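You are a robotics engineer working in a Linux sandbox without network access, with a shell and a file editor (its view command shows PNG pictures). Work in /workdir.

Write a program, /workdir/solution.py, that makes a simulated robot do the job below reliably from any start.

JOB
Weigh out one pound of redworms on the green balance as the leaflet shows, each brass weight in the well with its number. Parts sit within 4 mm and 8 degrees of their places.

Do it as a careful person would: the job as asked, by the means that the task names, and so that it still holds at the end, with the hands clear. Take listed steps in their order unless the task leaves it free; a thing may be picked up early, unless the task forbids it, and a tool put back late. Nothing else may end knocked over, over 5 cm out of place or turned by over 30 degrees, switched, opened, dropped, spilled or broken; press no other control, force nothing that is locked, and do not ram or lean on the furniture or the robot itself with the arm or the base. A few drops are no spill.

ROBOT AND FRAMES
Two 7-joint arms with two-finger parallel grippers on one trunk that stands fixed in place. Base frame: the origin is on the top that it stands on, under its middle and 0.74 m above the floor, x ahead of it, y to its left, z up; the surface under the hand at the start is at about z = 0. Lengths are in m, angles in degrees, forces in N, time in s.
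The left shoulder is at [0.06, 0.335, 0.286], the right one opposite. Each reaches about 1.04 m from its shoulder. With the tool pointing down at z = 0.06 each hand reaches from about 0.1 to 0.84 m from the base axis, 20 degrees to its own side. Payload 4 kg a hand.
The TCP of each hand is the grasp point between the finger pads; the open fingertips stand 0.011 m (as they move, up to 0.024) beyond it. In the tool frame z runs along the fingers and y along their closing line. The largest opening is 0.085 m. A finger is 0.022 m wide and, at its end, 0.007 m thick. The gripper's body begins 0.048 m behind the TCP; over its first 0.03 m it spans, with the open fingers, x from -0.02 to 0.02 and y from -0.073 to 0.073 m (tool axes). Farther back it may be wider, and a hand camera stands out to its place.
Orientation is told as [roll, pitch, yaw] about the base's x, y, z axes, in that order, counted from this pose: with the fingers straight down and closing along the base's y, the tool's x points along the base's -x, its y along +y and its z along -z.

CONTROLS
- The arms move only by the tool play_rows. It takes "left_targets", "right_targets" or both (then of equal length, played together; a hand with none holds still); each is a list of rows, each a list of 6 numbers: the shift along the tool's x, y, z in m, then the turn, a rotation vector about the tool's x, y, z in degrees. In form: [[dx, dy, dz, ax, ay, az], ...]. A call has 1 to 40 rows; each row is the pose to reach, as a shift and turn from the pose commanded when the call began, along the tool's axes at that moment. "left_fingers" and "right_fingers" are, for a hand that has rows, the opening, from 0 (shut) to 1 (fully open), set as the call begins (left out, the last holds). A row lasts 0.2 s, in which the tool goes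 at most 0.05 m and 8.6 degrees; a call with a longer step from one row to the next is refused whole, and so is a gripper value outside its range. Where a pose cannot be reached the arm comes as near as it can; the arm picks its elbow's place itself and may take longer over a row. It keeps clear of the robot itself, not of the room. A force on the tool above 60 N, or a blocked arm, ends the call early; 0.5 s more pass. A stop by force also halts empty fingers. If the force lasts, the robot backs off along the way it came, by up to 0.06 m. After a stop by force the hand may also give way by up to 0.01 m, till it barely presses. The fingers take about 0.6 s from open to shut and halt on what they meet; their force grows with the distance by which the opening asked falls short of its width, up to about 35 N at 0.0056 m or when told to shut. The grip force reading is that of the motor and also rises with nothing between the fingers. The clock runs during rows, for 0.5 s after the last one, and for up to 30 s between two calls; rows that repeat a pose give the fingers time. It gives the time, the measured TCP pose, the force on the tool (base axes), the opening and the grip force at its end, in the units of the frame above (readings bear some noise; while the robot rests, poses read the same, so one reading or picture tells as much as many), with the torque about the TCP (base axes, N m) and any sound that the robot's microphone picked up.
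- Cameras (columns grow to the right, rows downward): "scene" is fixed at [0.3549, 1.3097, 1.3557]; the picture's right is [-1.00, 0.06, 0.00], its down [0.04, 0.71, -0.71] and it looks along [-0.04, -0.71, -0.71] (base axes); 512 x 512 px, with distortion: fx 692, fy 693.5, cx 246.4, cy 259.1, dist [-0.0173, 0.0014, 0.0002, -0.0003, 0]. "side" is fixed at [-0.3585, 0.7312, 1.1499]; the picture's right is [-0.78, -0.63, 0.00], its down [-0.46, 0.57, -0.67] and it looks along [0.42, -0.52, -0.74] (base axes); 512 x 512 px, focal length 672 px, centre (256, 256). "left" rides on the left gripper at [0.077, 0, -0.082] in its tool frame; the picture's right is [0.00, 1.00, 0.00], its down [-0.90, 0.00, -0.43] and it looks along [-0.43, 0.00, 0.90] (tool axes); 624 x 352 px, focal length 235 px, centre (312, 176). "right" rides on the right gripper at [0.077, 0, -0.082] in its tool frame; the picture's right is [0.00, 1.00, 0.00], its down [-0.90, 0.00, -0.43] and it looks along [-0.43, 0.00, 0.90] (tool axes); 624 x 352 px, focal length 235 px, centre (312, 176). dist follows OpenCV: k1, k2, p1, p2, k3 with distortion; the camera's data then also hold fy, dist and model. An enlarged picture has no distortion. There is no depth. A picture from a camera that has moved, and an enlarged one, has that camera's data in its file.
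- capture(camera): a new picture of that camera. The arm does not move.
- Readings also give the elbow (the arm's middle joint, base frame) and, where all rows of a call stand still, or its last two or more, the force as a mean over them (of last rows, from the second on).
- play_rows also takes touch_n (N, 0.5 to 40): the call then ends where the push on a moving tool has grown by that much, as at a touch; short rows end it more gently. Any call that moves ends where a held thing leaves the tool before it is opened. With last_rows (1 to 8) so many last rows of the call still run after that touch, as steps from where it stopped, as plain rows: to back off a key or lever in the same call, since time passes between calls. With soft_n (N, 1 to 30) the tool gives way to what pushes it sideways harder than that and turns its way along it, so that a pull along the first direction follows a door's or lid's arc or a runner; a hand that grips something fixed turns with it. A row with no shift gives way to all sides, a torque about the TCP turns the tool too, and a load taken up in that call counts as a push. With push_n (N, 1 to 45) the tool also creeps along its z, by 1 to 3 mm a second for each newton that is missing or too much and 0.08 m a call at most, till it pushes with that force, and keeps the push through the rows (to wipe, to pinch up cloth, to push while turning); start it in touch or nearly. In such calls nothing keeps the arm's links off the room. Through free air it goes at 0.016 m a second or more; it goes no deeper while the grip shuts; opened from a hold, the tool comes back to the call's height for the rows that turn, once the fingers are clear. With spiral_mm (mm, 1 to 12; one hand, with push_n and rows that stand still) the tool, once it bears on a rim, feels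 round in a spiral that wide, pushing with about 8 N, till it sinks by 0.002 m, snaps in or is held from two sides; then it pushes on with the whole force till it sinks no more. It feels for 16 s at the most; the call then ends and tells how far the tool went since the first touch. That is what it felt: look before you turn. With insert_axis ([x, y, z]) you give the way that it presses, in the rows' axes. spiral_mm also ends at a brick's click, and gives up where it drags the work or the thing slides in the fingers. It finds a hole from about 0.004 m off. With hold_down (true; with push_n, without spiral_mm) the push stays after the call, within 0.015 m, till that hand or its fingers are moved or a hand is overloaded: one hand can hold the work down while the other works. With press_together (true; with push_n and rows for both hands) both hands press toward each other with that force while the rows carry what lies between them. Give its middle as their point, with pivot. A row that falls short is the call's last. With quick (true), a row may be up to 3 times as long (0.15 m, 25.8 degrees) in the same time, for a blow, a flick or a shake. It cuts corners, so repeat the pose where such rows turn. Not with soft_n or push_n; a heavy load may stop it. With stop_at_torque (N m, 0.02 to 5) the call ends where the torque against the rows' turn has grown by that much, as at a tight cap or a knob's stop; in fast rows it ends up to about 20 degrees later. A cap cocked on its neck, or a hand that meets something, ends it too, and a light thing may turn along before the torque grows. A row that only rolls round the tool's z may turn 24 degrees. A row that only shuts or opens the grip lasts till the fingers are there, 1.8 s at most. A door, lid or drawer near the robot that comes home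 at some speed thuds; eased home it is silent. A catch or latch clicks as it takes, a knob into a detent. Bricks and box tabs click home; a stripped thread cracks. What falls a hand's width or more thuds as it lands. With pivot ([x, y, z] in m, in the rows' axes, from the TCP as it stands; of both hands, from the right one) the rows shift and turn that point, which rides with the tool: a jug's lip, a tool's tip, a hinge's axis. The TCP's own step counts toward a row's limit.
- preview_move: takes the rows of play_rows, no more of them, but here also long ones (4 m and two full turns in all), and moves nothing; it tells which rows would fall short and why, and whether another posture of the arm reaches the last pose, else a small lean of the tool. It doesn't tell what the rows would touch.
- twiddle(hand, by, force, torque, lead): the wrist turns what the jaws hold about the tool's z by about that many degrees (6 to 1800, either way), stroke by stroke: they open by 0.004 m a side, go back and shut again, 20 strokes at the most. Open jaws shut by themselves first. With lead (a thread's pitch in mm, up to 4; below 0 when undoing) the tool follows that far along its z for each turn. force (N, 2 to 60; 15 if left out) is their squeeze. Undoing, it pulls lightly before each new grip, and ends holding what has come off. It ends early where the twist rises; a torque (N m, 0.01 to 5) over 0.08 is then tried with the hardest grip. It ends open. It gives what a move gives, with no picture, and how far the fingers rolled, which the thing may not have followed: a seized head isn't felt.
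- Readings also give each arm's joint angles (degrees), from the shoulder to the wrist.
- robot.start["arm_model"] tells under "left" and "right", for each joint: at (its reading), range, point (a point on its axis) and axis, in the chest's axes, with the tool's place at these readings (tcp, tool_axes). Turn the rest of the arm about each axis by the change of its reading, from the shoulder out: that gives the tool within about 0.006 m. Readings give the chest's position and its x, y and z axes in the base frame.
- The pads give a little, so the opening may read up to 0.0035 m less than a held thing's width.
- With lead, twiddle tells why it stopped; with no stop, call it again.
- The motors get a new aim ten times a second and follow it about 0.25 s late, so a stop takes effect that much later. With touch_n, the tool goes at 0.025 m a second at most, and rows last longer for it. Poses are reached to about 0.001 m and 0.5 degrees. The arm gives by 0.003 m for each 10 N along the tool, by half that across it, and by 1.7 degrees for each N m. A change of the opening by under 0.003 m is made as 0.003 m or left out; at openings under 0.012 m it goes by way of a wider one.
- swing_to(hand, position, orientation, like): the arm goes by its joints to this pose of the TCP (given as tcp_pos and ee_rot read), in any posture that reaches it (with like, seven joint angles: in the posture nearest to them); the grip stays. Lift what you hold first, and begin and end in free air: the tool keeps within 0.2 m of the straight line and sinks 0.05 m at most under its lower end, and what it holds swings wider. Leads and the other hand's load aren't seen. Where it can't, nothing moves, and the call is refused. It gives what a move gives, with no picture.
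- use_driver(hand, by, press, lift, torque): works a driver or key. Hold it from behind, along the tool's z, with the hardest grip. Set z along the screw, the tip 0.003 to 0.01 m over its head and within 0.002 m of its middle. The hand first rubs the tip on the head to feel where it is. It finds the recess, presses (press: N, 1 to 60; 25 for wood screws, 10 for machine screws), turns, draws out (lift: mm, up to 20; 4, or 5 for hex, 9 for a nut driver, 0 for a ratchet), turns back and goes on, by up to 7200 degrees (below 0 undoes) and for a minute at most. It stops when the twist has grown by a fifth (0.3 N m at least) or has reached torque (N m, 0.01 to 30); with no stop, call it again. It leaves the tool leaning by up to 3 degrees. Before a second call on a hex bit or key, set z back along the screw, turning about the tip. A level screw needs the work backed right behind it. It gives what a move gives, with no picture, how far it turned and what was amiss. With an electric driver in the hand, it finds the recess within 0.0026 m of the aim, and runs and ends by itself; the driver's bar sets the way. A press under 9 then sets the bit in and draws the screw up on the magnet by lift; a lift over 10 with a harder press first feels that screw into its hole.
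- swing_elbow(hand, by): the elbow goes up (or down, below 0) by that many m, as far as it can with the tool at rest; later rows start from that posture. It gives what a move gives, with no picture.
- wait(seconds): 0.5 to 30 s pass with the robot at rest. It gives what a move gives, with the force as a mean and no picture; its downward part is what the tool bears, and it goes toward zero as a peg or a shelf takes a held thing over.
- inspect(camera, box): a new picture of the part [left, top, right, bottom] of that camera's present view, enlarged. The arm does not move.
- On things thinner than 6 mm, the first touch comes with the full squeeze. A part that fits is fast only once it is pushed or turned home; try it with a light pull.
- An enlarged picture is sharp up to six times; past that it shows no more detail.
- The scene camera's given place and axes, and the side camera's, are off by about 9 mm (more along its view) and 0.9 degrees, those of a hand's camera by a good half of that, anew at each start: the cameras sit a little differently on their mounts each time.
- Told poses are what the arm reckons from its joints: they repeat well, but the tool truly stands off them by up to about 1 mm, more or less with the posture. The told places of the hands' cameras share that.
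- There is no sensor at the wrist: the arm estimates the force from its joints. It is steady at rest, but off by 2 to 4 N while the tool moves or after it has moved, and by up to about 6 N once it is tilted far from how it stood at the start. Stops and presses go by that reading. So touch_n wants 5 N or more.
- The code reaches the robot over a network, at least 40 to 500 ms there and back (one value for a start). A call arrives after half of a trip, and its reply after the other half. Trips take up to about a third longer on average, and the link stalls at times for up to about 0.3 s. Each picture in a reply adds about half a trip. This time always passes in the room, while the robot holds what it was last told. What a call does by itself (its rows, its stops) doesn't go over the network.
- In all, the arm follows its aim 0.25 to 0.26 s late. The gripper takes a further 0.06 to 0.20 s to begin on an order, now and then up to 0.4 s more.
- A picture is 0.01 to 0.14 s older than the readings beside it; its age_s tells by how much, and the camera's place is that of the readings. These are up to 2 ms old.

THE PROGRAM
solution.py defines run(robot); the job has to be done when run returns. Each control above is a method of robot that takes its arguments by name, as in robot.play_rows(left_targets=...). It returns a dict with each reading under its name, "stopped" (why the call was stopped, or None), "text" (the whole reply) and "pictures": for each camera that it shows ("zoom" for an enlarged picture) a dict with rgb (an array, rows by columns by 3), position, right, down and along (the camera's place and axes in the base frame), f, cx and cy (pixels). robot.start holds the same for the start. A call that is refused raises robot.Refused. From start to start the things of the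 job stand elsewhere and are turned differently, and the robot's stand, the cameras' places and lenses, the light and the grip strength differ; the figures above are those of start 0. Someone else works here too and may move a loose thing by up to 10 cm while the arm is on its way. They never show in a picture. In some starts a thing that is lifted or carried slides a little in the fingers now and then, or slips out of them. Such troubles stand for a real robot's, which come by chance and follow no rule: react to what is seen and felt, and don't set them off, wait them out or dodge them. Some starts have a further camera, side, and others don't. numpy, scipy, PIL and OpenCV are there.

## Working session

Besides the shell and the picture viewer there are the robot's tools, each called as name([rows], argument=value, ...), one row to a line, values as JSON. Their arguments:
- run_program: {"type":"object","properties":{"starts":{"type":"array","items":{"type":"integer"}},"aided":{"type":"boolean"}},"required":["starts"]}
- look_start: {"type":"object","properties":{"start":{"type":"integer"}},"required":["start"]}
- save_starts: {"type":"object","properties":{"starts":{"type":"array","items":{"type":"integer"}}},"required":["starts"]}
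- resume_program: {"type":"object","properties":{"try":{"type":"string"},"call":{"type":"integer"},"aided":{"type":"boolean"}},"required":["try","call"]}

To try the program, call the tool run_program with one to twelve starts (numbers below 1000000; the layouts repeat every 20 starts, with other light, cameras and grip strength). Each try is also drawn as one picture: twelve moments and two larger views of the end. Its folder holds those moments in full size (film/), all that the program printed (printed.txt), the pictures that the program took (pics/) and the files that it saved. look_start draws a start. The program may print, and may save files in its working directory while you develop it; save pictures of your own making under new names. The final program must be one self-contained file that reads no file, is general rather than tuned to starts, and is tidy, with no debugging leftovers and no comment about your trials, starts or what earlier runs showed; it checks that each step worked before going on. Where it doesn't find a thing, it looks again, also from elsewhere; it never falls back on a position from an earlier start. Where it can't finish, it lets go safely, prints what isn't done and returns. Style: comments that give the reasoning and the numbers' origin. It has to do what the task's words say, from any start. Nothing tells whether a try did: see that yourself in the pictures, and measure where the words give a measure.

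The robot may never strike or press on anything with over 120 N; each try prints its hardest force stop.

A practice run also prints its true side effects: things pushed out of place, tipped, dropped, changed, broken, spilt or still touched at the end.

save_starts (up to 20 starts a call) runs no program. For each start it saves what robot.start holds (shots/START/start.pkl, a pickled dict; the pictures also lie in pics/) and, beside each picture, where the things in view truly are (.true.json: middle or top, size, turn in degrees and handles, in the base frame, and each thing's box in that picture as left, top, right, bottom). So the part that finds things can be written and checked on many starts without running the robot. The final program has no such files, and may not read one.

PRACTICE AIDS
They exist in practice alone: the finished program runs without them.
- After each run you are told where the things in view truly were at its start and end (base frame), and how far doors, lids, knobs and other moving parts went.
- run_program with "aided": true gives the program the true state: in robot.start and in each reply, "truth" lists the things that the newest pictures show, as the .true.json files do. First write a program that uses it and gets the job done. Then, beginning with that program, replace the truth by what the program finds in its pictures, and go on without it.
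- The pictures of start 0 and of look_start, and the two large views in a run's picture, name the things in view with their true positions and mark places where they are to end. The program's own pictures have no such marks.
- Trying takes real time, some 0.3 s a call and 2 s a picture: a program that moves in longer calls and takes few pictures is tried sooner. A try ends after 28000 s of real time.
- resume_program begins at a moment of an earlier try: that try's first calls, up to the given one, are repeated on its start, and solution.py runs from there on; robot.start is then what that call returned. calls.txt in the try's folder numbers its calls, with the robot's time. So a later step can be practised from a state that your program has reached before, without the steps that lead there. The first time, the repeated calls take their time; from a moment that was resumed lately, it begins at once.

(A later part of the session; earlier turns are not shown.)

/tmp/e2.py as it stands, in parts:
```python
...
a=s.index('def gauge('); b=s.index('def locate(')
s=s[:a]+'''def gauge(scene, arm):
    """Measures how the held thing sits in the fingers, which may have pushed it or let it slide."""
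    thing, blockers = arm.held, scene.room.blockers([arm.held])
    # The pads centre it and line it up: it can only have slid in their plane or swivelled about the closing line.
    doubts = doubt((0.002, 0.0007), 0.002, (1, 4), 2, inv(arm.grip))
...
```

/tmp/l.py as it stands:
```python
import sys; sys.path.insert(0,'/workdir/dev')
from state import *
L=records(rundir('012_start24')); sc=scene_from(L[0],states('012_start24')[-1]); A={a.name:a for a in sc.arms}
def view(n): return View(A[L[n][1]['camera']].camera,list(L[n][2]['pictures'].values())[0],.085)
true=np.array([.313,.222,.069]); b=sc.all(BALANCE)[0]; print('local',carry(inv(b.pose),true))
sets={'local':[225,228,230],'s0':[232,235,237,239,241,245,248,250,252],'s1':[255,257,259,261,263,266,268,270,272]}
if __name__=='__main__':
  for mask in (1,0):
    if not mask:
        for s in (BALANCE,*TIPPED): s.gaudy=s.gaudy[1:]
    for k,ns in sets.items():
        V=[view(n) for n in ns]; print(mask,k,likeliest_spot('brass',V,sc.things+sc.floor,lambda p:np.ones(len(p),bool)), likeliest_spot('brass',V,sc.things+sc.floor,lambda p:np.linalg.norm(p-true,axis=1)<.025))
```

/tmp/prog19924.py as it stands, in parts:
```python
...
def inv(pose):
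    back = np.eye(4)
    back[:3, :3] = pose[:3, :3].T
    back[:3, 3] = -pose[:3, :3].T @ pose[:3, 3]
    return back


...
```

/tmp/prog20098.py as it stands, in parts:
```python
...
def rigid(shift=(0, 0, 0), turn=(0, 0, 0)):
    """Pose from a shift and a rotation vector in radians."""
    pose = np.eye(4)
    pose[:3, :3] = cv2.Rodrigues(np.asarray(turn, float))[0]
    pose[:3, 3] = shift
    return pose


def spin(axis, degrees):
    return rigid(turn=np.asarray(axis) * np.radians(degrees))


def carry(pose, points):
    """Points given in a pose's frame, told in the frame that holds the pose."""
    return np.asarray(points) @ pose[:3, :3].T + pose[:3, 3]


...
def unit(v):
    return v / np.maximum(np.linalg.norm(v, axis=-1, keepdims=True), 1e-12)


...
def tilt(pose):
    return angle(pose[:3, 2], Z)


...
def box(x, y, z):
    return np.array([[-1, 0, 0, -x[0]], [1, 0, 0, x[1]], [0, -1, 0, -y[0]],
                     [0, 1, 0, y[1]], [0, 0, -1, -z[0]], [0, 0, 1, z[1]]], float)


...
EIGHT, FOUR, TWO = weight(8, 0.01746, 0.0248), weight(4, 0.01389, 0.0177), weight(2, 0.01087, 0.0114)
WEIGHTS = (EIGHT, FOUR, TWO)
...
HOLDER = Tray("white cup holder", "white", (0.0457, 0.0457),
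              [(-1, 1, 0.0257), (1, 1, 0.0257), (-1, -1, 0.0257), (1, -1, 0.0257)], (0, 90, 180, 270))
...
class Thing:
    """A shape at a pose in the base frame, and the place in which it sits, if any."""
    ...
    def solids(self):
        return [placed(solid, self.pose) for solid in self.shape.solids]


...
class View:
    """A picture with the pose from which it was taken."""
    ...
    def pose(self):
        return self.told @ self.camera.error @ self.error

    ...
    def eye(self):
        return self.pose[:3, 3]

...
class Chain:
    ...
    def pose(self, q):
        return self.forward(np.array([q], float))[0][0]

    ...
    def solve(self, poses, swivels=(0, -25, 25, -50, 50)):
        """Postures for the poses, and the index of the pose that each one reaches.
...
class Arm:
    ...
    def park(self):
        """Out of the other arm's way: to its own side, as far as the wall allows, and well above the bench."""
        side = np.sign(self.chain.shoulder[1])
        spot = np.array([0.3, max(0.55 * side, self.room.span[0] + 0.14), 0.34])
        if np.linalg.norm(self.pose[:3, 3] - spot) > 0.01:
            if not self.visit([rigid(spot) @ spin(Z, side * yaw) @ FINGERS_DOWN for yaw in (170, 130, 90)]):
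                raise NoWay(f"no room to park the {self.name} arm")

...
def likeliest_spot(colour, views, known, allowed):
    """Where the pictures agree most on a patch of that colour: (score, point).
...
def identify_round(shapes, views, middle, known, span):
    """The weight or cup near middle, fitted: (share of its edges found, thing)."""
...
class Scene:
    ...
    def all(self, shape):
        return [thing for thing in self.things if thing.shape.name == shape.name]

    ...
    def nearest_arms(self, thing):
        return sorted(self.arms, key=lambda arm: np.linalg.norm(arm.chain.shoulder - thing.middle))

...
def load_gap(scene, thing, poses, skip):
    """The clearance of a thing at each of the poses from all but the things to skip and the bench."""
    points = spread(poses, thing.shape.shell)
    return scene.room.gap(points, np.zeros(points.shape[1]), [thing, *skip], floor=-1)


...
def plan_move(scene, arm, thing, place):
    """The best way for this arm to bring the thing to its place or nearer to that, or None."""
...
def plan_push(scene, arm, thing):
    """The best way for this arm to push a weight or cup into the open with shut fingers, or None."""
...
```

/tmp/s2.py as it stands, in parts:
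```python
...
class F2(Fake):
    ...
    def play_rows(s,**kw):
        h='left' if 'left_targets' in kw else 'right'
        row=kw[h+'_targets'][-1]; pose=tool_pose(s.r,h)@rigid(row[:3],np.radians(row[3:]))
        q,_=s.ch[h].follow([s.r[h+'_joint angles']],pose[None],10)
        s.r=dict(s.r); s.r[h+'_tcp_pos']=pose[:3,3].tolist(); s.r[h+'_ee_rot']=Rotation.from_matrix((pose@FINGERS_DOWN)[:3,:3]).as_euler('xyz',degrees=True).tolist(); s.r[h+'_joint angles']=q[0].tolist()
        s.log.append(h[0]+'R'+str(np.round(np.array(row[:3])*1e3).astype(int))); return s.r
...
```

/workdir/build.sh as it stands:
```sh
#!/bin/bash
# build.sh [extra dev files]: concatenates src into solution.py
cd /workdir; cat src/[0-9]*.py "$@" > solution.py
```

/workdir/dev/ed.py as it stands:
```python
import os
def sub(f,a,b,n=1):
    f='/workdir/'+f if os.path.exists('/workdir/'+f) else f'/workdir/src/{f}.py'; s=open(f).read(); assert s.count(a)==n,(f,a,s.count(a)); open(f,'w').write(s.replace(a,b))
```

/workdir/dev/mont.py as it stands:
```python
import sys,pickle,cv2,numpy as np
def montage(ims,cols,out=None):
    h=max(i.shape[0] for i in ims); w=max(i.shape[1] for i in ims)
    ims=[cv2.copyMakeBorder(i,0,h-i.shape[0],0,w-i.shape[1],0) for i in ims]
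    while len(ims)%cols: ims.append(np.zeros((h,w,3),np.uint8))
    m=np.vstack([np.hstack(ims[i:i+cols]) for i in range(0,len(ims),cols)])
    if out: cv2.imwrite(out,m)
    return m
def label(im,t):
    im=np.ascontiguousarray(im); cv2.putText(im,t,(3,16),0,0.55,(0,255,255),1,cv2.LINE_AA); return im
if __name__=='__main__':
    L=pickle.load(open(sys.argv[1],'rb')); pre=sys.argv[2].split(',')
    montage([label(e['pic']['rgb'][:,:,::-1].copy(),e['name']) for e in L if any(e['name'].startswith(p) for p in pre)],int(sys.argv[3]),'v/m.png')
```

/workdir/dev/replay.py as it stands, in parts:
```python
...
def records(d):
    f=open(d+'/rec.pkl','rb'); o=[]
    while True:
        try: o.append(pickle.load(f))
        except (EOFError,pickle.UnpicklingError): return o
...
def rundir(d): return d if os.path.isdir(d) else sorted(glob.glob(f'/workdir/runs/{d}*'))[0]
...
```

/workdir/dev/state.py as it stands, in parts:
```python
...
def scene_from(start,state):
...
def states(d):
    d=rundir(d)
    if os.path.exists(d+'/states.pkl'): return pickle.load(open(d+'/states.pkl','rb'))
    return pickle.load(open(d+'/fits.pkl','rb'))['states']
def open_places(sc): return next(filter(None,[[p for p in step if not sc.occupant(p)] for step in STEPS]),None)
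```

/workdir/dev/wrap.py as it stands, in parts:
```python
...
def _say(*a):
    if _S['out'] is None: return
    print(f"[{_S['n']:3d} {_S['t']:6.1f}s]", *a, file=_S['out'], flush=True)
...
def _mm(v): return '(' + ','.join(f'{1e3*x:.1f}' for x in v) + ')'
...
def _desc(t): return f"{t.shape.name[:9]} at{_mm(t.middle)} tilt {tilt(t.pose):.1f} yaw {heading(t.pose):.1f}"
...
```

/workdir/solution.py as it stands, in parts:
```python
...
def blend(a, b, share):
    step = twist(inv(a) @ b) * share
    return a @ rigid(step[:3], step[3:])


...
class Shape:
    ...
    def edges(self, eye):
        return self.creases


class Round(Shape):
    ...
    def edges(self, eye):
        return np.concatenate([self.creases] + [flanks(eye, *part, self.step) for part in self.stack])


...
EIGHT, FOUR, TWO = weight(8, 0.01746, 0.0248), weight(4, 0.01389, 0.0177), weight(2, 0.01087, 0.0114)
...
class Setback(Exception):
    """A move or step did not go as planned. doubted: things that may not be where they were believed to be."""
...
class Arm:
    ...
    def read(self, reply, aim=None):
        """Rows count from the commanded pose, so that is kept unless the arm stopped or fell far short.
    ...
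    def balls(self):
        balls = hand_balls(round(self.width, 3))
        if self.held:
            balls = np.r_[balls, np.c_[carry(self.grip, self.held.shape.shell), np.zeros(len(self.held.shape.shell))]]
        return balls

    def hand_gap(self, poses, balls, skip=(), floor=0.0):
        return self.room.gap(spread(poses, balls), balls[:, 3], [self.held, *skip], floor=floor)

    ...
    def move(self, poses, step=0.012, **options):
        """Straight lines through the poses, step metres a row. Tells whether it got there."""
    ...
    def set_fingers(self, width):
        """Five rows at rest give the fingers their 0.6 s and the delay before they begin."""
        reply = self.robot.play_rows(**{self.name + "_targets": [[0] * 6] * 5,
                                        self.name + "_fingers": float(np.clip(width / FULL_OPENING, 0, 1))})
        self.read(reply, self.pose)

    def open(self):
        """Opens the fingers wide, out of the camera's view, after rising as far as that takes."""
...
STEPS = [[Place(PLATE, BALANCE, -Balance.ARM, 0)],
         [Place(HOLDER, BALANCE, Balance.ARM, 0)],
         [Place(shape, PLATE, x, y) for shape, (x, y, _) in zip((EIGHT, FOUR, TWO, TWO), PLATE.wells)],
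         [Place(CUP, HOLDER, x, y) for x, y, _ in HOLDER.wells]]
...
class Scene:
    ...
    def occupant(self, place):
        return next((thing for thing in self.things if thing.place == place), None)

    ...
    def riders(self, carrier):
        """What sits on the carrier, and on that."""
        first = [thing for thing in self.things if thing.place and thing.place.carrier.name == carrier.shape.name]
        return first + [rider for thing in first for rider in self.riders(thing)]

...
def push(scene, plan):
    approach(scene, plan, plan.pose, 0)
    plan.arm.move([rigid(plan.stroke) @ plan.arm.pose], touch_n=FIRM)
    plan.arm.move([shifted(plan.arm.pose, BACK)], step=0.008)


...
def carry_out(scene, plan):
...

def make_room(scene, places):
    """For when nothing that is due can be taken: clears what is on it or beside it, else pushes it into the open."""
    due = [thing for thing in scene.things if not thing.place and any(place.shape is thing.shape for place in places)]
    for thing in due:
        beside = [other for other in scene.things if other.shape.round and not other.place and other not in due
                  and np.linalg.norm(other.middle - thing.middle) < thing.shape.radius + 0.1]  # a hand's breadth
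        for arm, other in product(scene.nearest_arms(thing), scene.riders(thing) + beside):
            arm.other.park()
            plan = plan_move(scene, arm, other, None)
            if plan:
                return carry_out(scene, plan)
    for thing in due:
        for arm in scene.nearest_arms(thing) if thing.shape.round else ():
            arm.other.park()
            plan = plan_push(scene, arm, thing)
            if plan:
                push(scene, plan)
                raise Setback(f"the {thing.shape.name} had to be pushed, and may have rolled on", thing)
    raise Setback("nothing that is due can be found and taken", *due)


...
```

```bash
cd /workdir && cat > /tmp/l2.py <<'E'
import sys; sys.path.insert(0,'/tmp')
from l import *
import time
for s in (BALANCE,*TIPPED): s.gaudy=s.gaudy[-1:]
for k,ns in sets.items():
    V=[view(n) for n in ns]; sco,pt=likeliest_spot('brass',V,sc.things+sc.floor,lambda p:np.linalg.norm(p-true,axis=1)<.025); print(k,sco,pt)
V=[view(n) for n in sets['local']]
sh,t=identify_round(list(WEIGHTS),V,true+.004,sc.things+sc.floor,.02); print(sh,t.shape.name,t.middle,tilt(t.pose))
hold=sc.all(HOLDER)[0]
for off in (0,1):
  if off: sc.things.remove(hold)
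  for az in range(0,360,60):
    th=Thing(FOUR,rigid(true)@spin(Z,az)@spin(Y,26)@rigid(-FOUR.middle)); sc.things.append(th)
    g=load_gap(sc,th,th.pose[None],[])[0]
    out=[]
    for arm in sc.nearest_arms(th):
        arm.other.park(); p=plan_move(sc,arm,th,None); q=None if p else plan_push(sc,arm,th)
        out.append((arm.name,p and round(p.cost,1),q and (round(q.cost,1),q.stroke.round(3))))
    print(off,az,round(g*1e3,1),out); sc.things.remove(th)
E
OMP_NUM_THREADS=1 python3 /tmp/l2.py
```

```text
local [ 0.023 -0.013  0.069]
local 0.17725709080696106 [0.316 0.232 0.069]
s0 0.3451072573661804 [0.32  0.224 0.069]
s1 0.41613030433654785 [0.32  0.224 0.069]
0.5910922264816185 2 oz weight [0.322 0.247 0.086] 44.326909408906026
0 0 -3.1 [('left', None, None), ('right', None, None)]
0 60 -5.3 [('left', None, None), ('right', None, None)]
0 120 -8.0 [('left', None, None), ('right', None, None)]
0 180 -4.1 [('left', None, None), ('right', None, None)]
0 240 -6.1 [('left', None, None), ('right', None, None)]
0 300 -8.0 [('left', None, None), ('right', None, None)]
1 0 -3.1 [('left', None, None), ('right', None, None)]
1 60 -5.3 [('left', np.float64(5.3), None), ('right', np.float64(5.4), None)]
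1 120 -8.0 [('left', np.float64(5.1), None), ('right', None, None)]
1 180 -4.1 [('left', None, None), ('right', None, None)]
1 240 -6.1 [('left', None, None), ('right', None, None)]
1 300 -8.0 [('left', None, None), ('right', None, None)]
```

```bash
cd /workdir && cat dev/pics.py; OMP_NUM_THREADS=1 python3 - <<'E'
import sys; sys.path.insert(0,'/workdir/dev')
from replay import *
L=records(rundir('012_start24'))
print([(i,l[0]) for i,l in enumerate(L[:70]) if i and l[0]=='inspect'])
E
```

```text
# pics.py RUN cols n1 n2 ...: montage of the pictures of those calls
import sys; sys.path.insert(0,'/workdir/dev')
from replay import *
L=records(rundir(sys.argv[1])); ims=[]
for n in map(int,sys.argv[3:]):
    p=list(L[n][2]['pictures'].values())[0]; ims.append(label(p['rgb'][:,:,::-1].copy(),str(n)))
montage(ims,int(sys.argv[2]),'/workdir/v/m.png')
[(29, 'inspect'), (31, 'inspect'), (33, 'inspect'), (39, 'inspect'), (42, 'inspect'), (44, 'inspect'), (48, 'inspect'), (50, 'inspect'), (56, 'inspect'), (58, 'inspect'), (61, 'inspect'), (63, 'inspect'), (65, 'inspect'), (67, 'inspect')]
```

```bash
cd /workdir && OMP_NUM_THREADS=1 python3 dev/pics.py 012_start24 3 29 31 33 39 42 44 225 228 230
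```

```text
(no output)
```

View /workdir/v/m.png

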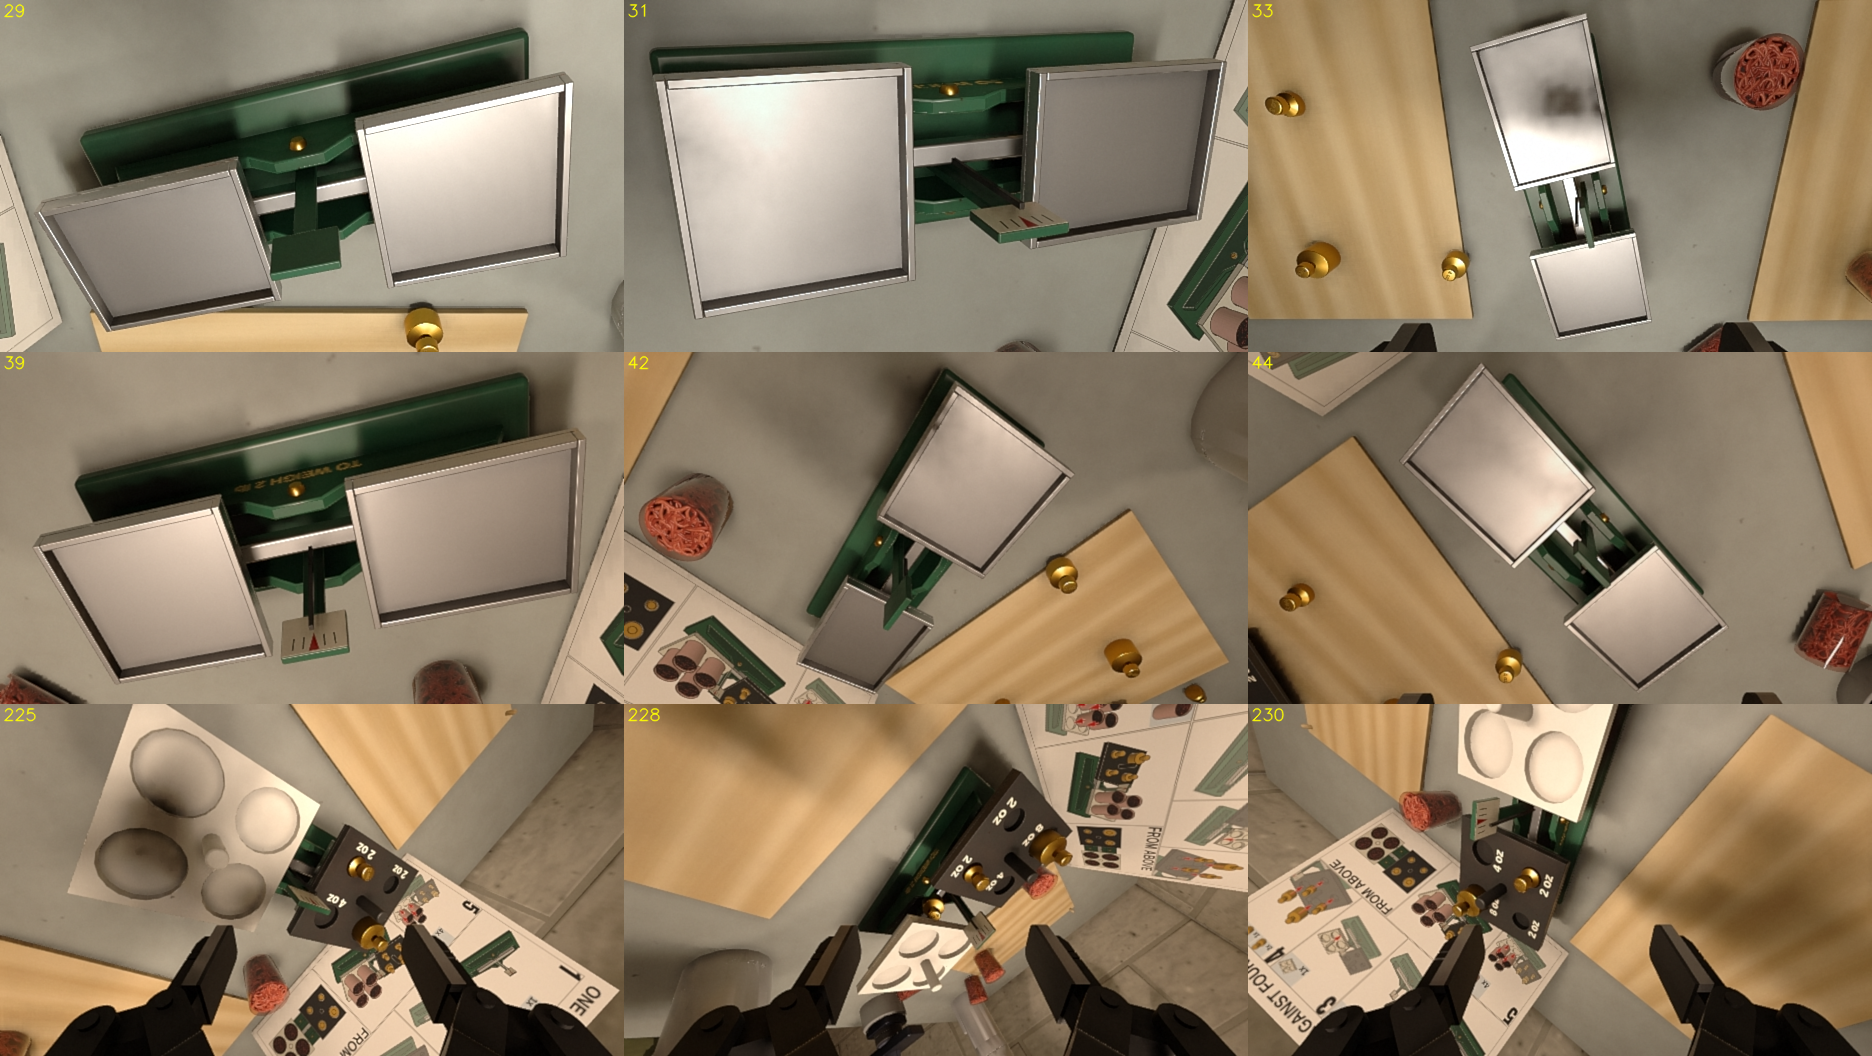

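```bash
cd /workdir && cat > /tmp/l3.py <<'E'
import sys; sys.path.insert(0,'/tmp')
from l import *
def ray(n,uv):
    v=view(n); d=v.pose[:3,:3]@unit(np.r_[(np.array(uv)-v.centre)/v.f,1]); T=inv(b.pose); return carry(T,v.eye),T[:3,:3]@d
def tri(*rs):
    A=sum(np.eye(3)-np.outer(d,d) for e,d in rs); return np.linalg.solve(A,sum((np.eye(3)-np.outer(d,d))@e for e,d in rs))
print('front',tri(ray(31,(950-624,91)),ray(39,(297,491-352)),ray(42,(878-624,541-352))))
print('back',tri(ray(29,(297,145)),ray(44,(1605-1248,519-352))))
for uv in ((235,490-352),(360,465-352),(300,470-352),(300,480-352)):
    e,d=ray(39,uv); print(e+d*(-.026-e[1])/d[1])
E
OMP_NUM_THREADS=1 python3 /tmp/l3.py
```

```text
local [ 0.023 -0.013  0.069]
front [-0.014 -0.003 -0.004]
back [-0.     0.031  0.046]
[ 0.039 -0.026  0.015]
[-0.038 -0.026  0.019]
[-0.002 -0.026  0.007]
[-0.002 -0.026  0.021]
```

```bash
cd /workdir && python3 - <<'E'
import sys; sys.path.insert(0,'dev')
from ed import sub
sub('20_shapes','''        self.gaudy = [box((-0.05, 0.05), (-0.034, 0.034), (0.013, 0.056)), self.solids[-1]]  # pins, nameplate, dial
''','''        # The dial, the gold lettering and the brass pin at each end of the pivot.
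        self.gaudy = [self.solids[-1], box((-0.04, 0.04), (-0.03, -0.027), (0.013, 0.035))]
        self.gaudy += [box((-0.005, 0.005), y, (0.041, 0.051)) for y in ((-0.035, -0.027), (0.027, 0.035))]
''')
E
cat > /tmp/l4.py <<'E'
import sys; sys.path.insert(0,'/workdir/dev')
from state import *
for d in sys.argv[1:]:
    L=records(rundir(d)); st=states(d)[0]; sc=scene_from(L[0],st); A={a.name:a for a in sc.arms}
    def view(n): return View(A[L[n][1]['camera']].camera,list(L[n][2]['pictures'].values())[0],.085)
    b=sc.all(BALANCE)[0]
    sur=[i for i in range(1,st['n']) if L[i][0]=='capture'][:10]; clo=[i for i in range(1,st['n']) if L[i][0]=='inspect'][:6]
    out=[]
    for ns in (sur,sur[:3],clo[:3],clo[3:]):
        s,p=likeliest_spot('brass',[view(n) for n in ns],sc.things+sc.floor,lambda p:np.linalg.norm((p-b.middle)[:,:2],axis=1)<.08); out.append(round(s,2))
    print(d,out,flush=True)
E
(OMP_NUM_THREADS=1 python3 /tmp/l4.py 009_start0 009_start1 009_start10 009_start11 009_start12 009_start18 009_start2 009_start3 009_start5 009_start6 &  OMP_NUM_THREADS=1 python3 /tmp/l4.py 009_start8 009_start9 010_start10 010_start17 010_start19 010_start23 010_start26 010_start27 010_start4; wait) 2>&1 | tail -30; OMP_NUM_THREADS=1 python3 - <<'E'
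import sys; sys.path.insert(0,'/tmp')
from l import *
for k,ns in sets.items():
    V=[view(n) for n in ns]; print(k,likeliest_spot('brass',V,sc.things+sc.floor,lambda p:np.linalg.norm(p-true,axis=1)<.025))
E
```

```text
009_start0 [0.0, 0.0, 0.0, 0.0]
009_start8 [0.0, 0.0, 0.0, 0.03]
009_start1 [0.0, 0.0, 0.03, 0.05]
009_start9 [0.0, 0.0, 0.0, 0.03]
Traceback (most recent call last):
  File "/tmp/l4.py", line 4, in <module>
    L=records(rundir(d)); st=states(d)[0]; sc=scene_from(L[0],st); A={a.name:a for a in sc.arms}
                             ~~~~~~^^^
  File "/workdir/dev/state.py", line 24, in states
    return pickle.load(open(d+'/fits.pkl','rb'))['states']
                       ~~~~^^^^^^^^^^^^^^^^^^^^
FileNotFoundError: [Errno 2] No such file or directory: '/workdir/runs/010_start10/fits.pkl'
009_start10 [0.0, 0.0, 0.0, 0.03]
009_start11 [0.0, 0.0, 0.0, 0.04]
009_start12 [0.0, 0.0, 0.0, 0.0]
Traceback (most recent call last):
  File "/tmp/l4.py", line 4, in <module>
    L=records(rundir(d)); st=states(d)[0]; sc=scene_from(L[0],st); A={a.name:a for a in sc.arms}
                             ~~~~~~~~~^^^
TypeError: 'NoneType' object is not subscriptable
local [ 0.023 -0.013  0.069]
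local (0.19169099628925323, array([0.316, 0.232, 0.069]))
s0 (0.3476960361003876, array([0.32 , 0.224, 0.069]))
s1 (0.399912565946579, array([0.32 , 0.224, 0.069]))
```

```bash
cd /workdir && python3 - <<'E'
import sys; sys.path.insert(0,'dev')
from ed import sub
sub('90_job','''def make_room(scene, places):
    """For when nothing that is due can be taken: clears what is on it or beside it, else pushes it into the open."""
    due = [thing for thing in scene.things if not thing.place and any(place.shape is thing.shape for place in places)]
    for thing in due:
        beside = [other for other in scene.things if other.shape.round and not other.place and other not in due
                  and np.linalg.norm(other.middle - thing.middle) < thing.shape.radius + 0.1]  # a hand's breadth
        for arm, other in product(scene.nearest_arms(thing), scene.riders(thing) + beside):
            arm.other.park()
            plan = plan_move(scene, arm, other, None)
            if plan:
                return carry_out(scene, plan)
    for thing in due:
        for arm in scene.nearest_arms(thing) if thing.shape.round else ():
            arm.other.park()
            plan = plan_push(scene, arm, thing)
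            if plan:
                push(scene, plan)
                raise Setback(f"the {thing.shape.name} had to be pushed, and may have rolled on", thing)
    raise Setback("nothing that is due can be found and taken", *due)
''','''def set_aside(scene, thing):
    """Takes a thing to a free spot. Tells whether there was a way."""
    for arm in scene.nearest_arms(thing):
        arm.other.park()
        plan = plan_move(scene, arm, thing, None)
        if plan:
            carry_out(scene, plan)
            return True
    return False


def push_out(scene, thing):
    """Pushes a weight or cup into the open, if there is a way."""
    for arm in scene.nearest_arms(thing):
        arm.other.park()
        plan = plan_push(scene, arm, thing)
        if plan:
            push(scene, plan)
            raise Setback(f"the {thing.shape.name} had to be pushed, and may have rolled on", thing)


def make_room(scene, places):
    """For when nothing that is due can be taken: clears what is on it or beside it, else pushes it into the open."""
    due = [thing for thing in scene.things if not thing.place and any(place.shape is thing.shape for place in places)]
    for thing in due:
        beside = [other for other in scene.things if other.shape.round and not other.place and other not in due
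                  and np.linalg.norm(other.middle - thing.middle) < thing.shape.radius + 0.1]  # a hand's breadth
        if any(set_aside(scene, other) for other in scene.riders(thing) + beside):
            return
    holder = scene.occupant(STEPS[1][0])
    for thing in (thing for thing in due if thing.shape.round):
        push_out(scene, thing)
        # What has fallen onto the balance's foot or in between the pans lies under the trays' edges.
        if holder and not scene.riders(holder) and np.linalg.norm(thing.middle - holder.middle) < 0.15:
            if set_aside(scene, holder) and not set_aside(scene, thing):
                push_out(scene, thing)
            return
    raise Setback("nothing that is due can be found and taken", *due)
''')
E
cat > dev/gap.py <<'E'

# ---- dev only: drops weights over the gap between the trays, and skips the cups ----
_D = dict(rng=None, left=2)
del STEPS[3]
_lower = lower
def lower(scene, arm, place, goal):
    if _D['rng'] is None: _D['rng'] = np.random.default_rng(int(1e4 * arm.robot.start['pictures']['left']['rgb'][::50, ::50].sum()))
    if arm.held.shape in (FOUR, TWO) and _D['left']:
        r = _D['rng']; b = scene.all(BALANCE)[0]
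        at = carry(b.pose, [r.uniform(-.018, .018), r.uniform(-.03, -.01), 0])
        p = rigid((at - arm.held.pose[:3, 3]) * [1, 1, 0]) @ arm.pose
        way = np.array([blend(arm.pose, p, t) for t in np.linspace(0, 1, 6)])
        if arm.hand_gap(way, arm.balls()).min() > .004 and arm.move([p]):
            _D['left'] -= 1
            _say('DROP', _desc(arm.held), 'local', _mm(carry(inv(b.pose), at)))
            arm.robot.play_rows(**{arm.name + '_targets': [[0] * 6] * 3, arm.name + '_fingers': min(1, (arm.width + .012) / .085)})
            arm.set_fingers(0)
    return _lower(scene, arm, place, goal)
E
./build.sh dev/wrap.py dev/gap.py && python3 -c "
import ast;ast.parse(open('solution.py').read())" && OMP_NUM_THREADS=1 python3 - <<'E'
import sys; sys.path.insert(0,'/tmp')
from l import *
for az in (60,):
    th=Thing(FOUR,rigid(true)@spin(Z,az)@spin(Y,26)@rigid(-FOUR.middle)); sc.things.append(th)
    sc.things[:]=[t for t in sc.things if t.place or t.shape is not TWO]
    import state
    g=make_room.__globals__
    def co(scene,plan):
        print('carry',plan.thing.shape.name,plan.cost,plan.stow.goal[:3,3]); plan.thing.pose=plan.stow.goal; plan.thing.place=None
    g['carry_out']=co
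    make_room(sc,open_places(sc))
E
```

```text
local [ 0.023 -0.013  0.069]
carry white cup holder 2.337543598811262 [0.4   0.526 0.009]
carry 4 oz weight 5.356580817861454 [0.42  0.386 0.009]
```

```bash
cd /workdir && sed -i 's/^del STEPS\[3\]$/del STEPS[3], PLACES[6:]/' dev/gap.py && ./build.sh dev/wrap.py dev/gap.py && (while sleep 60; do echo $(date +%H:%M) $(free -m | awk '/Mem/{print $3,$7}'); done > /tmp/memlog.txt 2>&1 &) ; echo ok
```

```text
ok
```

run_program(starts=[40,41,42,45,47,48,49,53], aided=true)

```text
start 40: the simulator could not run this start; take another

start 41: the program ran to its end; ended at 2440 s after 664 calls; force stops 0; side effects: none; picture: runs/013_start41/film.png
truly, at the start (base frame, m): green counter balance middle [0.354, 0.005, 0.069], turned 178.0 degrees; black weight plate middle [0.37, 0.415, 0.04], turned -105.0 degrees; white cup holder middle [0.443, -0.271, 0.04], turned -117.0 degrees; eight ounce weight middle [0.171, 0.363, 0.031], turned -52.0 degrees; four ounce weight middle [0.103, 0.242, 0.018], turned -177.0 degrees; two ounce weight middle [0.236, 0.421, 0.024], turned 32.0 degrees; two ounce weight middle [0.498, 0.348, 0.024], turned 169.0 degrees; redworm portion middle [0.401, -0.119, 0.041], turned 8.0 degrees; redworm portion middle [0.148, -0.312, 0.037], turned 58.0 degrees; redworm portion middle [0.276, -0.257, 0.041], turned -174.0 degrees; redworm portion middle [0.249, -0.166, 0.041], turned 17.0 degrees; left pan carrier middle [0.439, 0.001, 0.072], turned to 0.0 degrees (shut -5.0, open 5.0); leaflet middle [0.631, 0.074, 0.133], turned -90.0 degrees; balance beam middle [0.354, 0.005, 0.046], turned to -0.0 degrees (shut -2.0, open 2.0); right pan carrier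 middle [0.269, 0.009, 0.072], turned to 0.0 degrees (shut -5.0, open 5.0); portions board middle [0.335, -0.233, 0.012], turned -84.0 degrees
truly, at the end (base frame, m): green counter balance middle [0.354, 0.005, 0.069], turned 178.0 degrees; black weight plate middle [0.439, 0.002, 0.104], turned 177.0 degrees; white cup holder middle [0.269, 0.008, 0.11], turned -92.0 degrees; eight ounce weight middle [0.469, -0.032, 0.11], turned -9.0 degrees; four ounce weight middle [0.405, -0.029, 0.107], turned 122.0 degrees; two ounce weight middle [0.408, 0.035, 0.104], turned -118.0 degrees; two ounce weight middle [0.362, 0.017, 0.059], turned 16.0 degrees; redworm portion middle [0.401, -0.119, 0.041], turned 8.0 degrees; redworm portion middle [0.148, -0.312, 0.037], turned 58.0 degrees; redworm portion middle [0.276, -0.257, 0.041], turned -174.0 degrees; redworm portion middle [0.249, -0.166, 0.041], turned 17.0 degrees; weights board middle [0.34, 0.385, 0.012], turned -90.0 degrees; portions board middle [0.335, -0.233, 0.012], turned -84.0 degrees
truly, parts that move: left pan carrier turns from -5 (shut) to 5 (open) degrees: 0 at the start, -2 to 2.2 on the way, 2.2 at the end; balance beam turns from -2 (shut) to 2 (open) degrees: -0 at the start, -2.2 to 2 on the way, -2.2 at the end; right pan carrier turns from -5 (shut) to 5 (open) degrees: 0 at the start, -2 to 2.2 on the way, 2.2 at the end
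Setback: the 2 oz weight slipped out of the fingers.
Setback: the 2 oz weight slipped out of the fingers.
Not done: placing the 2 oz weight, the last check.
calls 664 time 2440 cpu 1232

start 42: the program ran to its end; ended at 2158 s after 647 calls; force stops 0; side effects: none; picture: runs/013_start42/film.png
truly, at the start (base frame, m): green counter balance middle [0.382, 0.044, 0.069], turned -34.0 degrees; black weight plate middle [0.432, 0.461, 0.04], turned -35.0 degrees; white cup holder middle [0.535, -0.298, 0.04], turned 15.0 degrees; eight ounce weight middle [0.21, 0.324, 0.026], turned 149.0 degrees; four ounce weight middle [0.143, 0.243, 0.018], turned 34.0 degrees; two ounce weight middle [0.247, 0.449, 0.024], turned -37.0 degrees; two ounce weight middle [0.49, 0.325, 0.024], turned 130.0 degrees; redworm portion middle [0.512, -0.14, 0.041], turned -129.0 degrees; redworm portion middle [0.235, -0.151, 0.041], turned 79.0 degrees; redworm portion middle [0.286, -0.239, 0.041], turned -68.0 degrees; redworm portion middle [0.198, -0.258, 0.037], turned -83.0 degrees; left pan carrier middle [0.311, 0.091, 0.072], turned to 0.0 degrees (shut -5.0, open 5.0); right pan carrier middle [0.453, -0.003, 0.072], turned to 0.0 degrees (shut -5.0, open 5.0); balance beam middle [0.382, 0.044, 0.046], turned to -0.0 degrees (shut -2.0, open 2.0); portions board middle [0.387, -0.245, 0.012], turned -88.0 degrees; leaflet middle [0.68, 0.07, 0.133], turned -90.0 degrees
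truly, at the end (base frame, m): green counter balance middle [0.382, 0.044, 0.069], turned -34.0 degrees; black weight plate middle [0.311, 0.092, 0.104], turned -34.0 degrees; white cup holder middle [0.453, -0.003, 0.11], turned 56.0 degrees; eight ounce weight middle [0.303, 0.136, 0.11], turned -153.0 degrees; four ounce weight middle [0.356, 0.101, 0.107], turned -29.0 degrees; two ounce weight middle [0.4, 0.041, 0.057], turned 21.0 degrees; two ounce weight middle [0.321, 0.047, 0.104], turned -35.0 degrees; redworm portion middle [0.512, -0.14, 0.041], turned -129.0 degrees; redworm portion middle [0.236, -0.151, 0.041], turned 79.0 degrees; redworm portion middle [0.286, -0.239, 0.041], turned -68.0 degrees; redworm portion middle [0.198, -0.258, 0.037], turned -83.0 degrees; weights board middle [0.394, 0.393, 0.012], turned -89.0 degrees; portions board middle [0.387, -0.245, 0.012], turned -88.0 degrees
truly, parts that move: left pan carrier turns from -5 (shut) to 5 (open) degrees: 0 at the start, -1.7 to 2.2 on the way, 2.2 at the end; right pan carrier turns from -5 (shut) to 5 (open) degrees: 0 at the start, -1.7 to 2.2 on the way, 2.2 at the end; balance beam turns from -2 (shut) to 2 (open) degrees: -0 at the start, -2.2 to 1.7 on the way, -2.2 at the end
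Setback: the 2 oz weight slipped out of the fingers.
Setback: the 2 oz weight slipped out of the fingers.
Not done: placing the 2 oz weight, the last check.
calls 647 time 2158 cpu 1036

start 45: the program ran to its end; ended at 2408 s after 684 calls; force stops 0; side effects: none; picture: runs/013_start45/film.png
truly, at the start (base frame, m): green counter balance middle [0.416, 0.194, 0.069], turned 22.0 degrees; black weight plate middle [0.419, 0.662, 0.04], turned 79.0 degrees; white cup holder middle [0.459, -0.234, 0.04], turned 8.0 degrees; eight ounce weight middle [0.251, 0.644, 0.031], turned -61.0 degrees; four ounce weight middle [0.258, 0.579, 0.027], turned 135.0 degrees; two ounce weight middle [0.104, 0.427, 0.015], turned -35.0 degrees; two ounce weight middle [0.521, 0.579, 0.024], turned 82.0 degrees; redworm portion middle [0.493, 0.036, 0.041], turned -62.0 degrees; redworm portion middle [0.2, 0.042, 0.037], turned -174.0 degrees; redworm portion middle [0.122, -0.064, 0.032], turned 169.0 degrees; redworm portion middle [0.27, -0.205, 0.041], turned 100.0 degrees; left pan carrier middle [0.338, 0.161, 0.072], turned to 0.0 degrees (shut -5.0, open 5.0); portions board middle [0.39, -0.095, 0.012], turned -90.0 degrees; balance beam middle [0.416, 0.194, 0.046], turned to -0.0 degrees (shut -2.0, open 2.0); right pan carrier middle [0.495, 0.226, 0.072], turned to 0.0 degrees (shut -5.0, open 5.0); weights board middle [0.39, 0.557, 0.012], turned -91.0 degrees
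truly, at the end (base frame, m): green counter balance middle [0.416, 0.194, 0.069], turned 22.0 degrees; black weight plate middle [0.337, 0.162, 0.104], turned 22.0 degrees; white cup holder middle [0.494, 0.226, 0.11], turned -68.0 degrees; eight ounce weight middle [0.296, 0.178, 0.11], turned -152.0 degrees; four ounce weight middle [0.354, 0.203, 0.107], turned -154.0 degrees; two ounce weight middle [0.379, 0.145, 0.104], turned -28.0 degrees; two ounce weight middle [0.416, 0.175, 0.06], turned -137.0 degrees; redworm portion middle [0.498, 0.021, 0.041], turned -59.0 degrees; redworm portion middle [0.2, 0.042, 0.037], turned -174.0 degrees; redworm portion middle [0.122, -0.064, 0.032], turned 169.0 degrees; redworm portion middle [0.27, -0.205, 0.041], turned 100.0 degrees; weights board middle [0.39, 0.557, 0.012], turned -91.0 degrees; portions board middle [0.39, -0.095, 0.012], turned -90.0 degrees
truly, parts that move: left pan carrier turns from -5 (shut) to 5 (open) degrees: 0 at the start, -1.8 to 2.2 on the way, 2.2 at the end; balance beam turns from -2 (shut) to 2 (open) degrees: -0 at the start, -2.2 to 1.8 on the way, -2.2 at the end; right pan carrier turns from -5 (shut) to 5 (open) degrees: 0 at the start, -1.8 to 2.2 on the way, 2.2 at the end
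Setback: the 2 oz weight slipped out of the fingers.
Setback: the 8 oz weight slipped out of the fingers.
Setback: the 4 oz weight slipped out of the fingers.
Setback: the cup of redworms is no longer where it was.
Setback: the white cup holder slipped out of the fingers.
Setback: the white cup holder slipped out of the fingers.
Setback: the white cup holder is no longer where it was.
Setback: the white cup holder slipped out of the fingers.
Setback: something is in the way of the white cup holder.
Not done: placing the 2 oz weight, the last check.
calls 684 time 2408 cpu 1340

start 47: the program ran to its end; ended at 2291 s after 678 calls; force stops 0; side effects: none; picture: runs/013_start47/film.png
truly, at the start (base frame, m): green counter balance middle [0.422, 0.018, 0.069], turned -55.0 degrees; black weight plate middle [0.491, 0.424, 0.04], turned -166.0 degrees; white cup holder middle [0.498, -0.326, 0.04], turned -34.0 degrees; eight ounce weight middle [0.311, 0.239, 0.031], turned 115.0 degrees; four ounce weight middle [0.235, 0.458, 0.027], turned 86.0 degrees; two ounce weight middle [0.215, 0.328, 0.024], turned 30.0 degrees; two ounce weight middle [0.349, 0.418, 0.024], turned -93.0 degrees; redworm portion middle [0.505, -0.188, 0.041], turned -109.0 degrees; redworm portion middle [0.254, -0.299, 0.041], turned 4.0 degrees; redworm portion middle [0.181, -0.188, 0.032], turned -149.0 degrees; redworm portion middle [0.281, -0.428, 0.041], turned -156.0 degrees; right pan carrier middle [0.471, -0.052, 0.072], turned to 0.0 degrees (shut -5.0, open 5.0); left pan carrier middle [0.373, 0.088, 0.072], turned to 0.0 degrees (shut -5.0, open 5.0); balance beam middle [0.422, 0.018, 0.046], turned to -0.0 degrees (shut -2.0, open 2.0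); portions board middle [0.39, -0.295, 0.012], turned -90.0 degrees; leaflet middle [0.68, 0.02, 0.133], turned -90.0 degrees
truly, at the end (base frame, m): green counter balance middle [0.422, 0.018, 0.069], turned -55.0 degrees; black weight plate middle [0.372, 0.088, 0.104], turned -55.0 degrees; white cup holder middle [0.471, -0.051, 0.11], turned 35.0 degrees; eight ounce weight middle [0.38, 0.133, 0.11], turned 106.0 degrees; four ounce weight middle [0.417, 0.08, 0.107], turned -94.0 degrees; two ounce weight middle [0.366, 0.043, 0.104], turned 35.0 degrees; two ounce weight middle [0.416, 0.006, 0.059], turned -136.0 degrees; redworm portion middle [0.505, -0.188, 0.041], turned -110.0 degrees; redworm portion middle [0.254, -0.299, 0.041], turned 4.0 degrees; redworm portion middle [0.181, -0.188, 0.032], turned -149.0 degrees; redworm portion middle [0.281, -0.428, 0.041], turned -156.0 degrees; weights board middle [0.376, 0.379, 0.012], turned -84.0 degrees; portions board middle [0.39, -0.295, 0.012], turned -90.0 degrees
truly, parts that move: right pan carrier turns from -5 (shut) to 5 (open) degrees: 0 at the start, -1.3 to 2.2 on the way, 2.2 at the end; left pan carrier turns from -5 (shut) to 5 (open) degrees: 0 at the start, -1.3 to 2.2 on the way, 2.2 at the end; balance beam turns from -2 (shut) to 2 (open) degrees: -0 at the start, -2.2 to 1.3 on the way, -2.2 at the end
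Setback: the 2 oz weight slipped out of the fingers.
Setback: the 4 oz weight slipped out of the fingers.
Setback: the 4 oz weight slipped out of the fingers.
Not done: placing the 2 oz weight, the last check.
calls 678 time 2291 cpu 1240

start 48: the program ran to its end; ended at 2669 s after 679 calls; force stops 0; side effects: none; picture: runs/013_start48/film.png
truly, at the start (base frame, m): green counter balance middle [0.379, 0.049, 0.069], turned 6.0 degrees; black weight plate middle [0.559, 0.393, 0.04], turned -78.0 degrees; white cup holder middle [0.484, -0.385, 0.041], turned 102.0 degrees; eight ounce weight middle [0.212, 0.407, 0.027], turned 129.0 degrees; four ounce weight middle [0.268, 0.467, 0.027], turned -171.0 degrees; two ounce weight middle [0.29, 0.295, 0.024], turned -23.0 degrees; two ounce weight middle [0.5, 0.278, 0.024], turned -40.0 degrees; redworm portion middle [0.497, -0.191, 0.041], turned 47.0 degrees; redworm portion middle [0.252, -0.155, 0.041], turned -147.0 degrees; redworm portion middle [0.2, -0.282, 0.037], turned -127.0 degrees; redworm portion middle [0.297, -0.304, 0.041], turned 53.0 degrees; right pan carrier middle [0.464, 0.058, 0.072], turned to 0.0 degrees (shut -5.0, open 5.0); balance beam middle [0.379, 0.049, 0.046], turned to -0.0 degrees (shut -2.0, open 2.0); left pan carrier middle [0.294, 0.04, 0.072], turned to 0.0 degrees (shut -5.0, open 5.0); weights board middle [0.395, 0.347, 0.012], turned -90.0 degrees; portions board middle [0.39, -0.295, 0.012], turned -90.0 degrees
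truly, at the end (base frame, m): green counter balance middle [0.379, 0.049, 0.069], turned 6.0 degrees; black weight plate middle [0.294, 0.04, 0.104], turned 6.0 degrees; white cup holder middle [0.464, 0.058, 0.11], turned -174.0 degrees; eight ounce weight middle [0.259, 0.068, 0.11], turned 138.0 degrees; four ounce weight middle [0.372, 0.021, 0.076], turned 118.0 degrees; two ounce weight middle [0.328, 0.012, 0.104], turned -65.0 degrees; two ounce weight middle [0.404, 0.043, 0.063], turned 15.0 degrees; redworm portion middle [0.252, -0.155, 0.041], turned -147.0 degrees; redworm portion middle [0.2, -0.282, 0.037], turned -127.0 degrees; redworm portion middle [0.297, -0.304, 0.041], turned 53.0 degrees; weights board middle [0.395, 0.347, 0.012], turned -90.0 degrees; portions board middle [0.39, -0.295, 0.012], turned -90.0 degrees
truly, parts that move: right pan carrier turns from -5 (shut) to 5 (open) degrees: 0 at the start, -1.7 to 2.2 on the way, 2.2 at the end; balance beam turns from -2 (shut) to 2 (open) degrees: -0 at the start, -2.2 to 1.7 on the way, -2.2 at the end; left pan carrier turns from -5 (shut) to 5 (open) degrees: 0 at the start, -1.7 to 2.2 on the way, 2.2 at the end
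Setback: the 2 oz weight slipped out of the fingers.
Setback: the 4 oz weight slipped out of the fingers.
Setback: the 4 oz weight slipped out of the fingers.
Setback: the 8 oz weight slipped out of the fingers.
Setback: the white cup holder slipped out of the fingers.
Setback: the white cup holder slipped out of the fingers.
Not done: placing the 4 oz weight, placing the 2 oz weight, the last check.
calls 679 time 2669 cpu 1610

start 49: the program ran to its end; ended at 2628 s after 684 calls; force stops 0; side effects: none; picture: runs/013_start49/film.png
truly, at the start (base frame, m): green counter balance middle [0.272, -0.041, 0.069], turned -136.0 degrees; black weight plate middle [0.405, 0.428, 0.039], turned -82.0 degrees; white cup holder middle [0.455, -0.433, 0.041], turned 64.0 degrees; eight ounce weight middle [0.271, 0.219, 0.031], turned 68.0 degrees; four ounce weight middle [0.206, 0.435, 0.027], turned 115.0 degrees; two ounce weight middle [0.178, 0.336, 0.024], turned -74.0 degrees; two ounce weight middle [0.381, 0.267, 0.024], turned 107.0 degrees; redworm portion middle [0.466, -0.123, 0.032], turned 143.0 degrees; redworm portion middle [0.157, -0.353, 0.037], turned 132.0 degrees; redworm portion middle [0.18, -0.236, 0.041], turned -44.0 degrees; redworm portion middle [0.257, -0.378, 0.041], turned -91.0 degrees; left pan carrier middle [0.334, 0.018, 0.072], turned to 0.0 degrees (shut -5.0, open 5.0); balance beam middle [0.272, -0.041, 0.046], turned to -0.0 degrees (shut -2.0, open 2.0); portions board middle [0.344, -0.346, 0.012], turned -90.0 degrees; right pan carrier middle [0.21, -0.1, 0.072], turned to 0.0 degrees (shut -5.0, open 5.0); leaflet middle [0.63, -0.03, 0.133], turned -90.0 degrees
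truly, at the end (base frame, m): green counter balance middle [0.272, -0.041, 0.069], turned -136.0 degrees; black weight plate middle [0.334, 0.017, 0.104], turned -136.0 degrees; white cup holder middle [0.21, -0.1, 0.11], turned 134.0 degrees; eight ounce weight middle [0.379, 0.016, 0.11], turned 97.0 degrees; four ounce weight middle [0.254, -0.027, 0.072], turned -47.0 degrees; two ounce weight middle [0.291, 0.018, 0.104], turned -78.0 degrees; two ounce weight middle [0.2, -0.056, 0.105], turned 141.0 degrees; redworm portion middle [0.466, -0.123, 0.032], turned 143.0 degrees; redworm portion middle [0.157, -0.353, 0.037], turned 132.0 degrees; redworm portion middle [0.18, -0.236, 0.041], turned -44.0 degrees; redworm portion middle [0.257, -0.378, 0.041], turned -91.0 degrees; portions board middle [0.344, -0.346, 0.012], turned -90.0 degrees; weights board middle [0.33, 0.287, 0.012], turned -96.0 degrees
truly, parts that move: left pan carrier turns from -5 (shut) to 5 (open) degrees: 0 at the start, -2.2 to 2.2 on the way, 2.2 at the end; balance beam turns from -2 (shut) to 2 (open) degrees: -0 at the start, -2.2 to 2.2 on the way, -2.2 at the end; right pan carrier turns from -5 (shut) to 5 (open) degrees: 0 at the start, -2.2 to 2.2 on the way, 2.2 at the end
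Setback: the 2 oz weight slipped out of the fingers.
Setback: the 8 oz weight slipped out of the fingers.
Setback: the 4 oz weight slipped out of the fingers.
Setback: the 2 oz weight is no longer where it was.
Setback: the 2 oz weight is no longer where it was.
Not done: placing the 4 oz weight, placing the 2 oz weight, the last check.
calls 684 time 2628 cpu 1251

start 53: the program ran to its end; ended at 2547 s after 733 calls; force stops 0; side effects: none; picture: runs/013_start53/film.png
truly, at the start (base frame, m): green counter balance middle [0.342, 0.023, 0.069], turned -179.0 degrees; black weight plate middle [0.398, 0.342, 0.04], turned -79.0 degrees; white cup holder middle [0.448, -0.311, 0.04], turned -109.0 degrees; eight ounce weight middle [0.217, 0.486, 0.031], turned 5.0 degrees; four ounce weight middle [0.211, 0.299, 0.027], turned 37.0 degrees; two ounce weight middle [0.276, 0.44, 0.024], turned -67.0 degrees; two ounce weight middle [0.342, 0.466, 0.024], turned -87.0 degrees; redworm portion middle [0.377, -0.128, 0.041], turned 91.0 degrees; redworm portion middle [0.259, -0.102, 0.041], turned 100.0 degrees; redworm portion middle [0.248, -0.228, 0.041], turned -116.0 degrees; redworm portion middle [0.238, -0.352, 0.041], turned -57.0 degrees; left pan carrier middle [0.427, 0.025, 0.072], turned to 0.0 degrees (shut -5.0, open 5.0); portions board middle [0.387, -0.247, 0.012], turned -95.0 degrees; balance beam middle [0.342, 0.023, 0.046], turned to -0.0 degrees (shut -2.0, open 2.0); right pan carrier middle [0.257, 0.021, 0.072], turned to 0.0 degrees (shut -5.0, open 5.0); leaflet middle [0.68, 0.07, 0.133], turned -90.0 degrees
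truly, at the end (base frame, m): green counter balance middle [0.342, 0.023, 0.069], turned -179.0 degrees; black weight plate middle [0.428, 0.024, 0.104], turned -179.0 degrees; white cup holder middle [0.257, 0.021, 0.11], turned -89.0 degrees; eight ounce weight middle [0.46, -0.007, 0.11], turned -69.0 degrees; four ounce weight middle [0.396, -0.009, 0.107], turned 99.0 degrees; two ounce weight middle [0.395, 0.055, 0.104], turned -52.0 degrees; two ounce weight middle [0.355, 0.047, 0.073], turned -167.0 degrees; redworm portion middle [0.377, -0.128, 0.041], turned 91.0 degrees; redworm portion middle [0.259, -0.102, 0.041], turned 100.0 degrees; redworm portion middle [0.248, -0.228, 0.041], turned -116.0 degrees; redworm portion middle [0.238, -0.352, 0.041], turned -57.0 degrees; weights board middle [0.369, 0.402, 0.012], turned -84.0 degrees; portions board middle [0.387, -0.247, 0.012], turned -95.0 degrees
truly, parts that move: left pan carrier turns from -5 (shut) to 5 (open) degrees: 0 at the start, -1.8 to 2.2 on the way, 2.2 at the end; balance beam turns from -2 (shut) to 2 (open) degrees: -0 at the start, -2.2 to 1.8 on the way, -2.2 at the end; right pan carrier turns from -5 (shut) to 5 (open) degrees: 0 at the start, -1.8 to 2.2 on the way, 2.2 at the end
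Setback: the 2 oz weight slipped out of the fingers.
Setback: the 2 oz weight slipped out of the fingers.
Setback: the 2 oz weight slipped out of the fingers.
Setback: the white cup holder slipped out of the fingers.
Setback: the white cup holder slipped out of the fingers.
Setback: the white cup holder slipped out of the fingers.
Not done: placing the 2 oz weight, the last check.
calls 733 time 2547 cpu 1337
```

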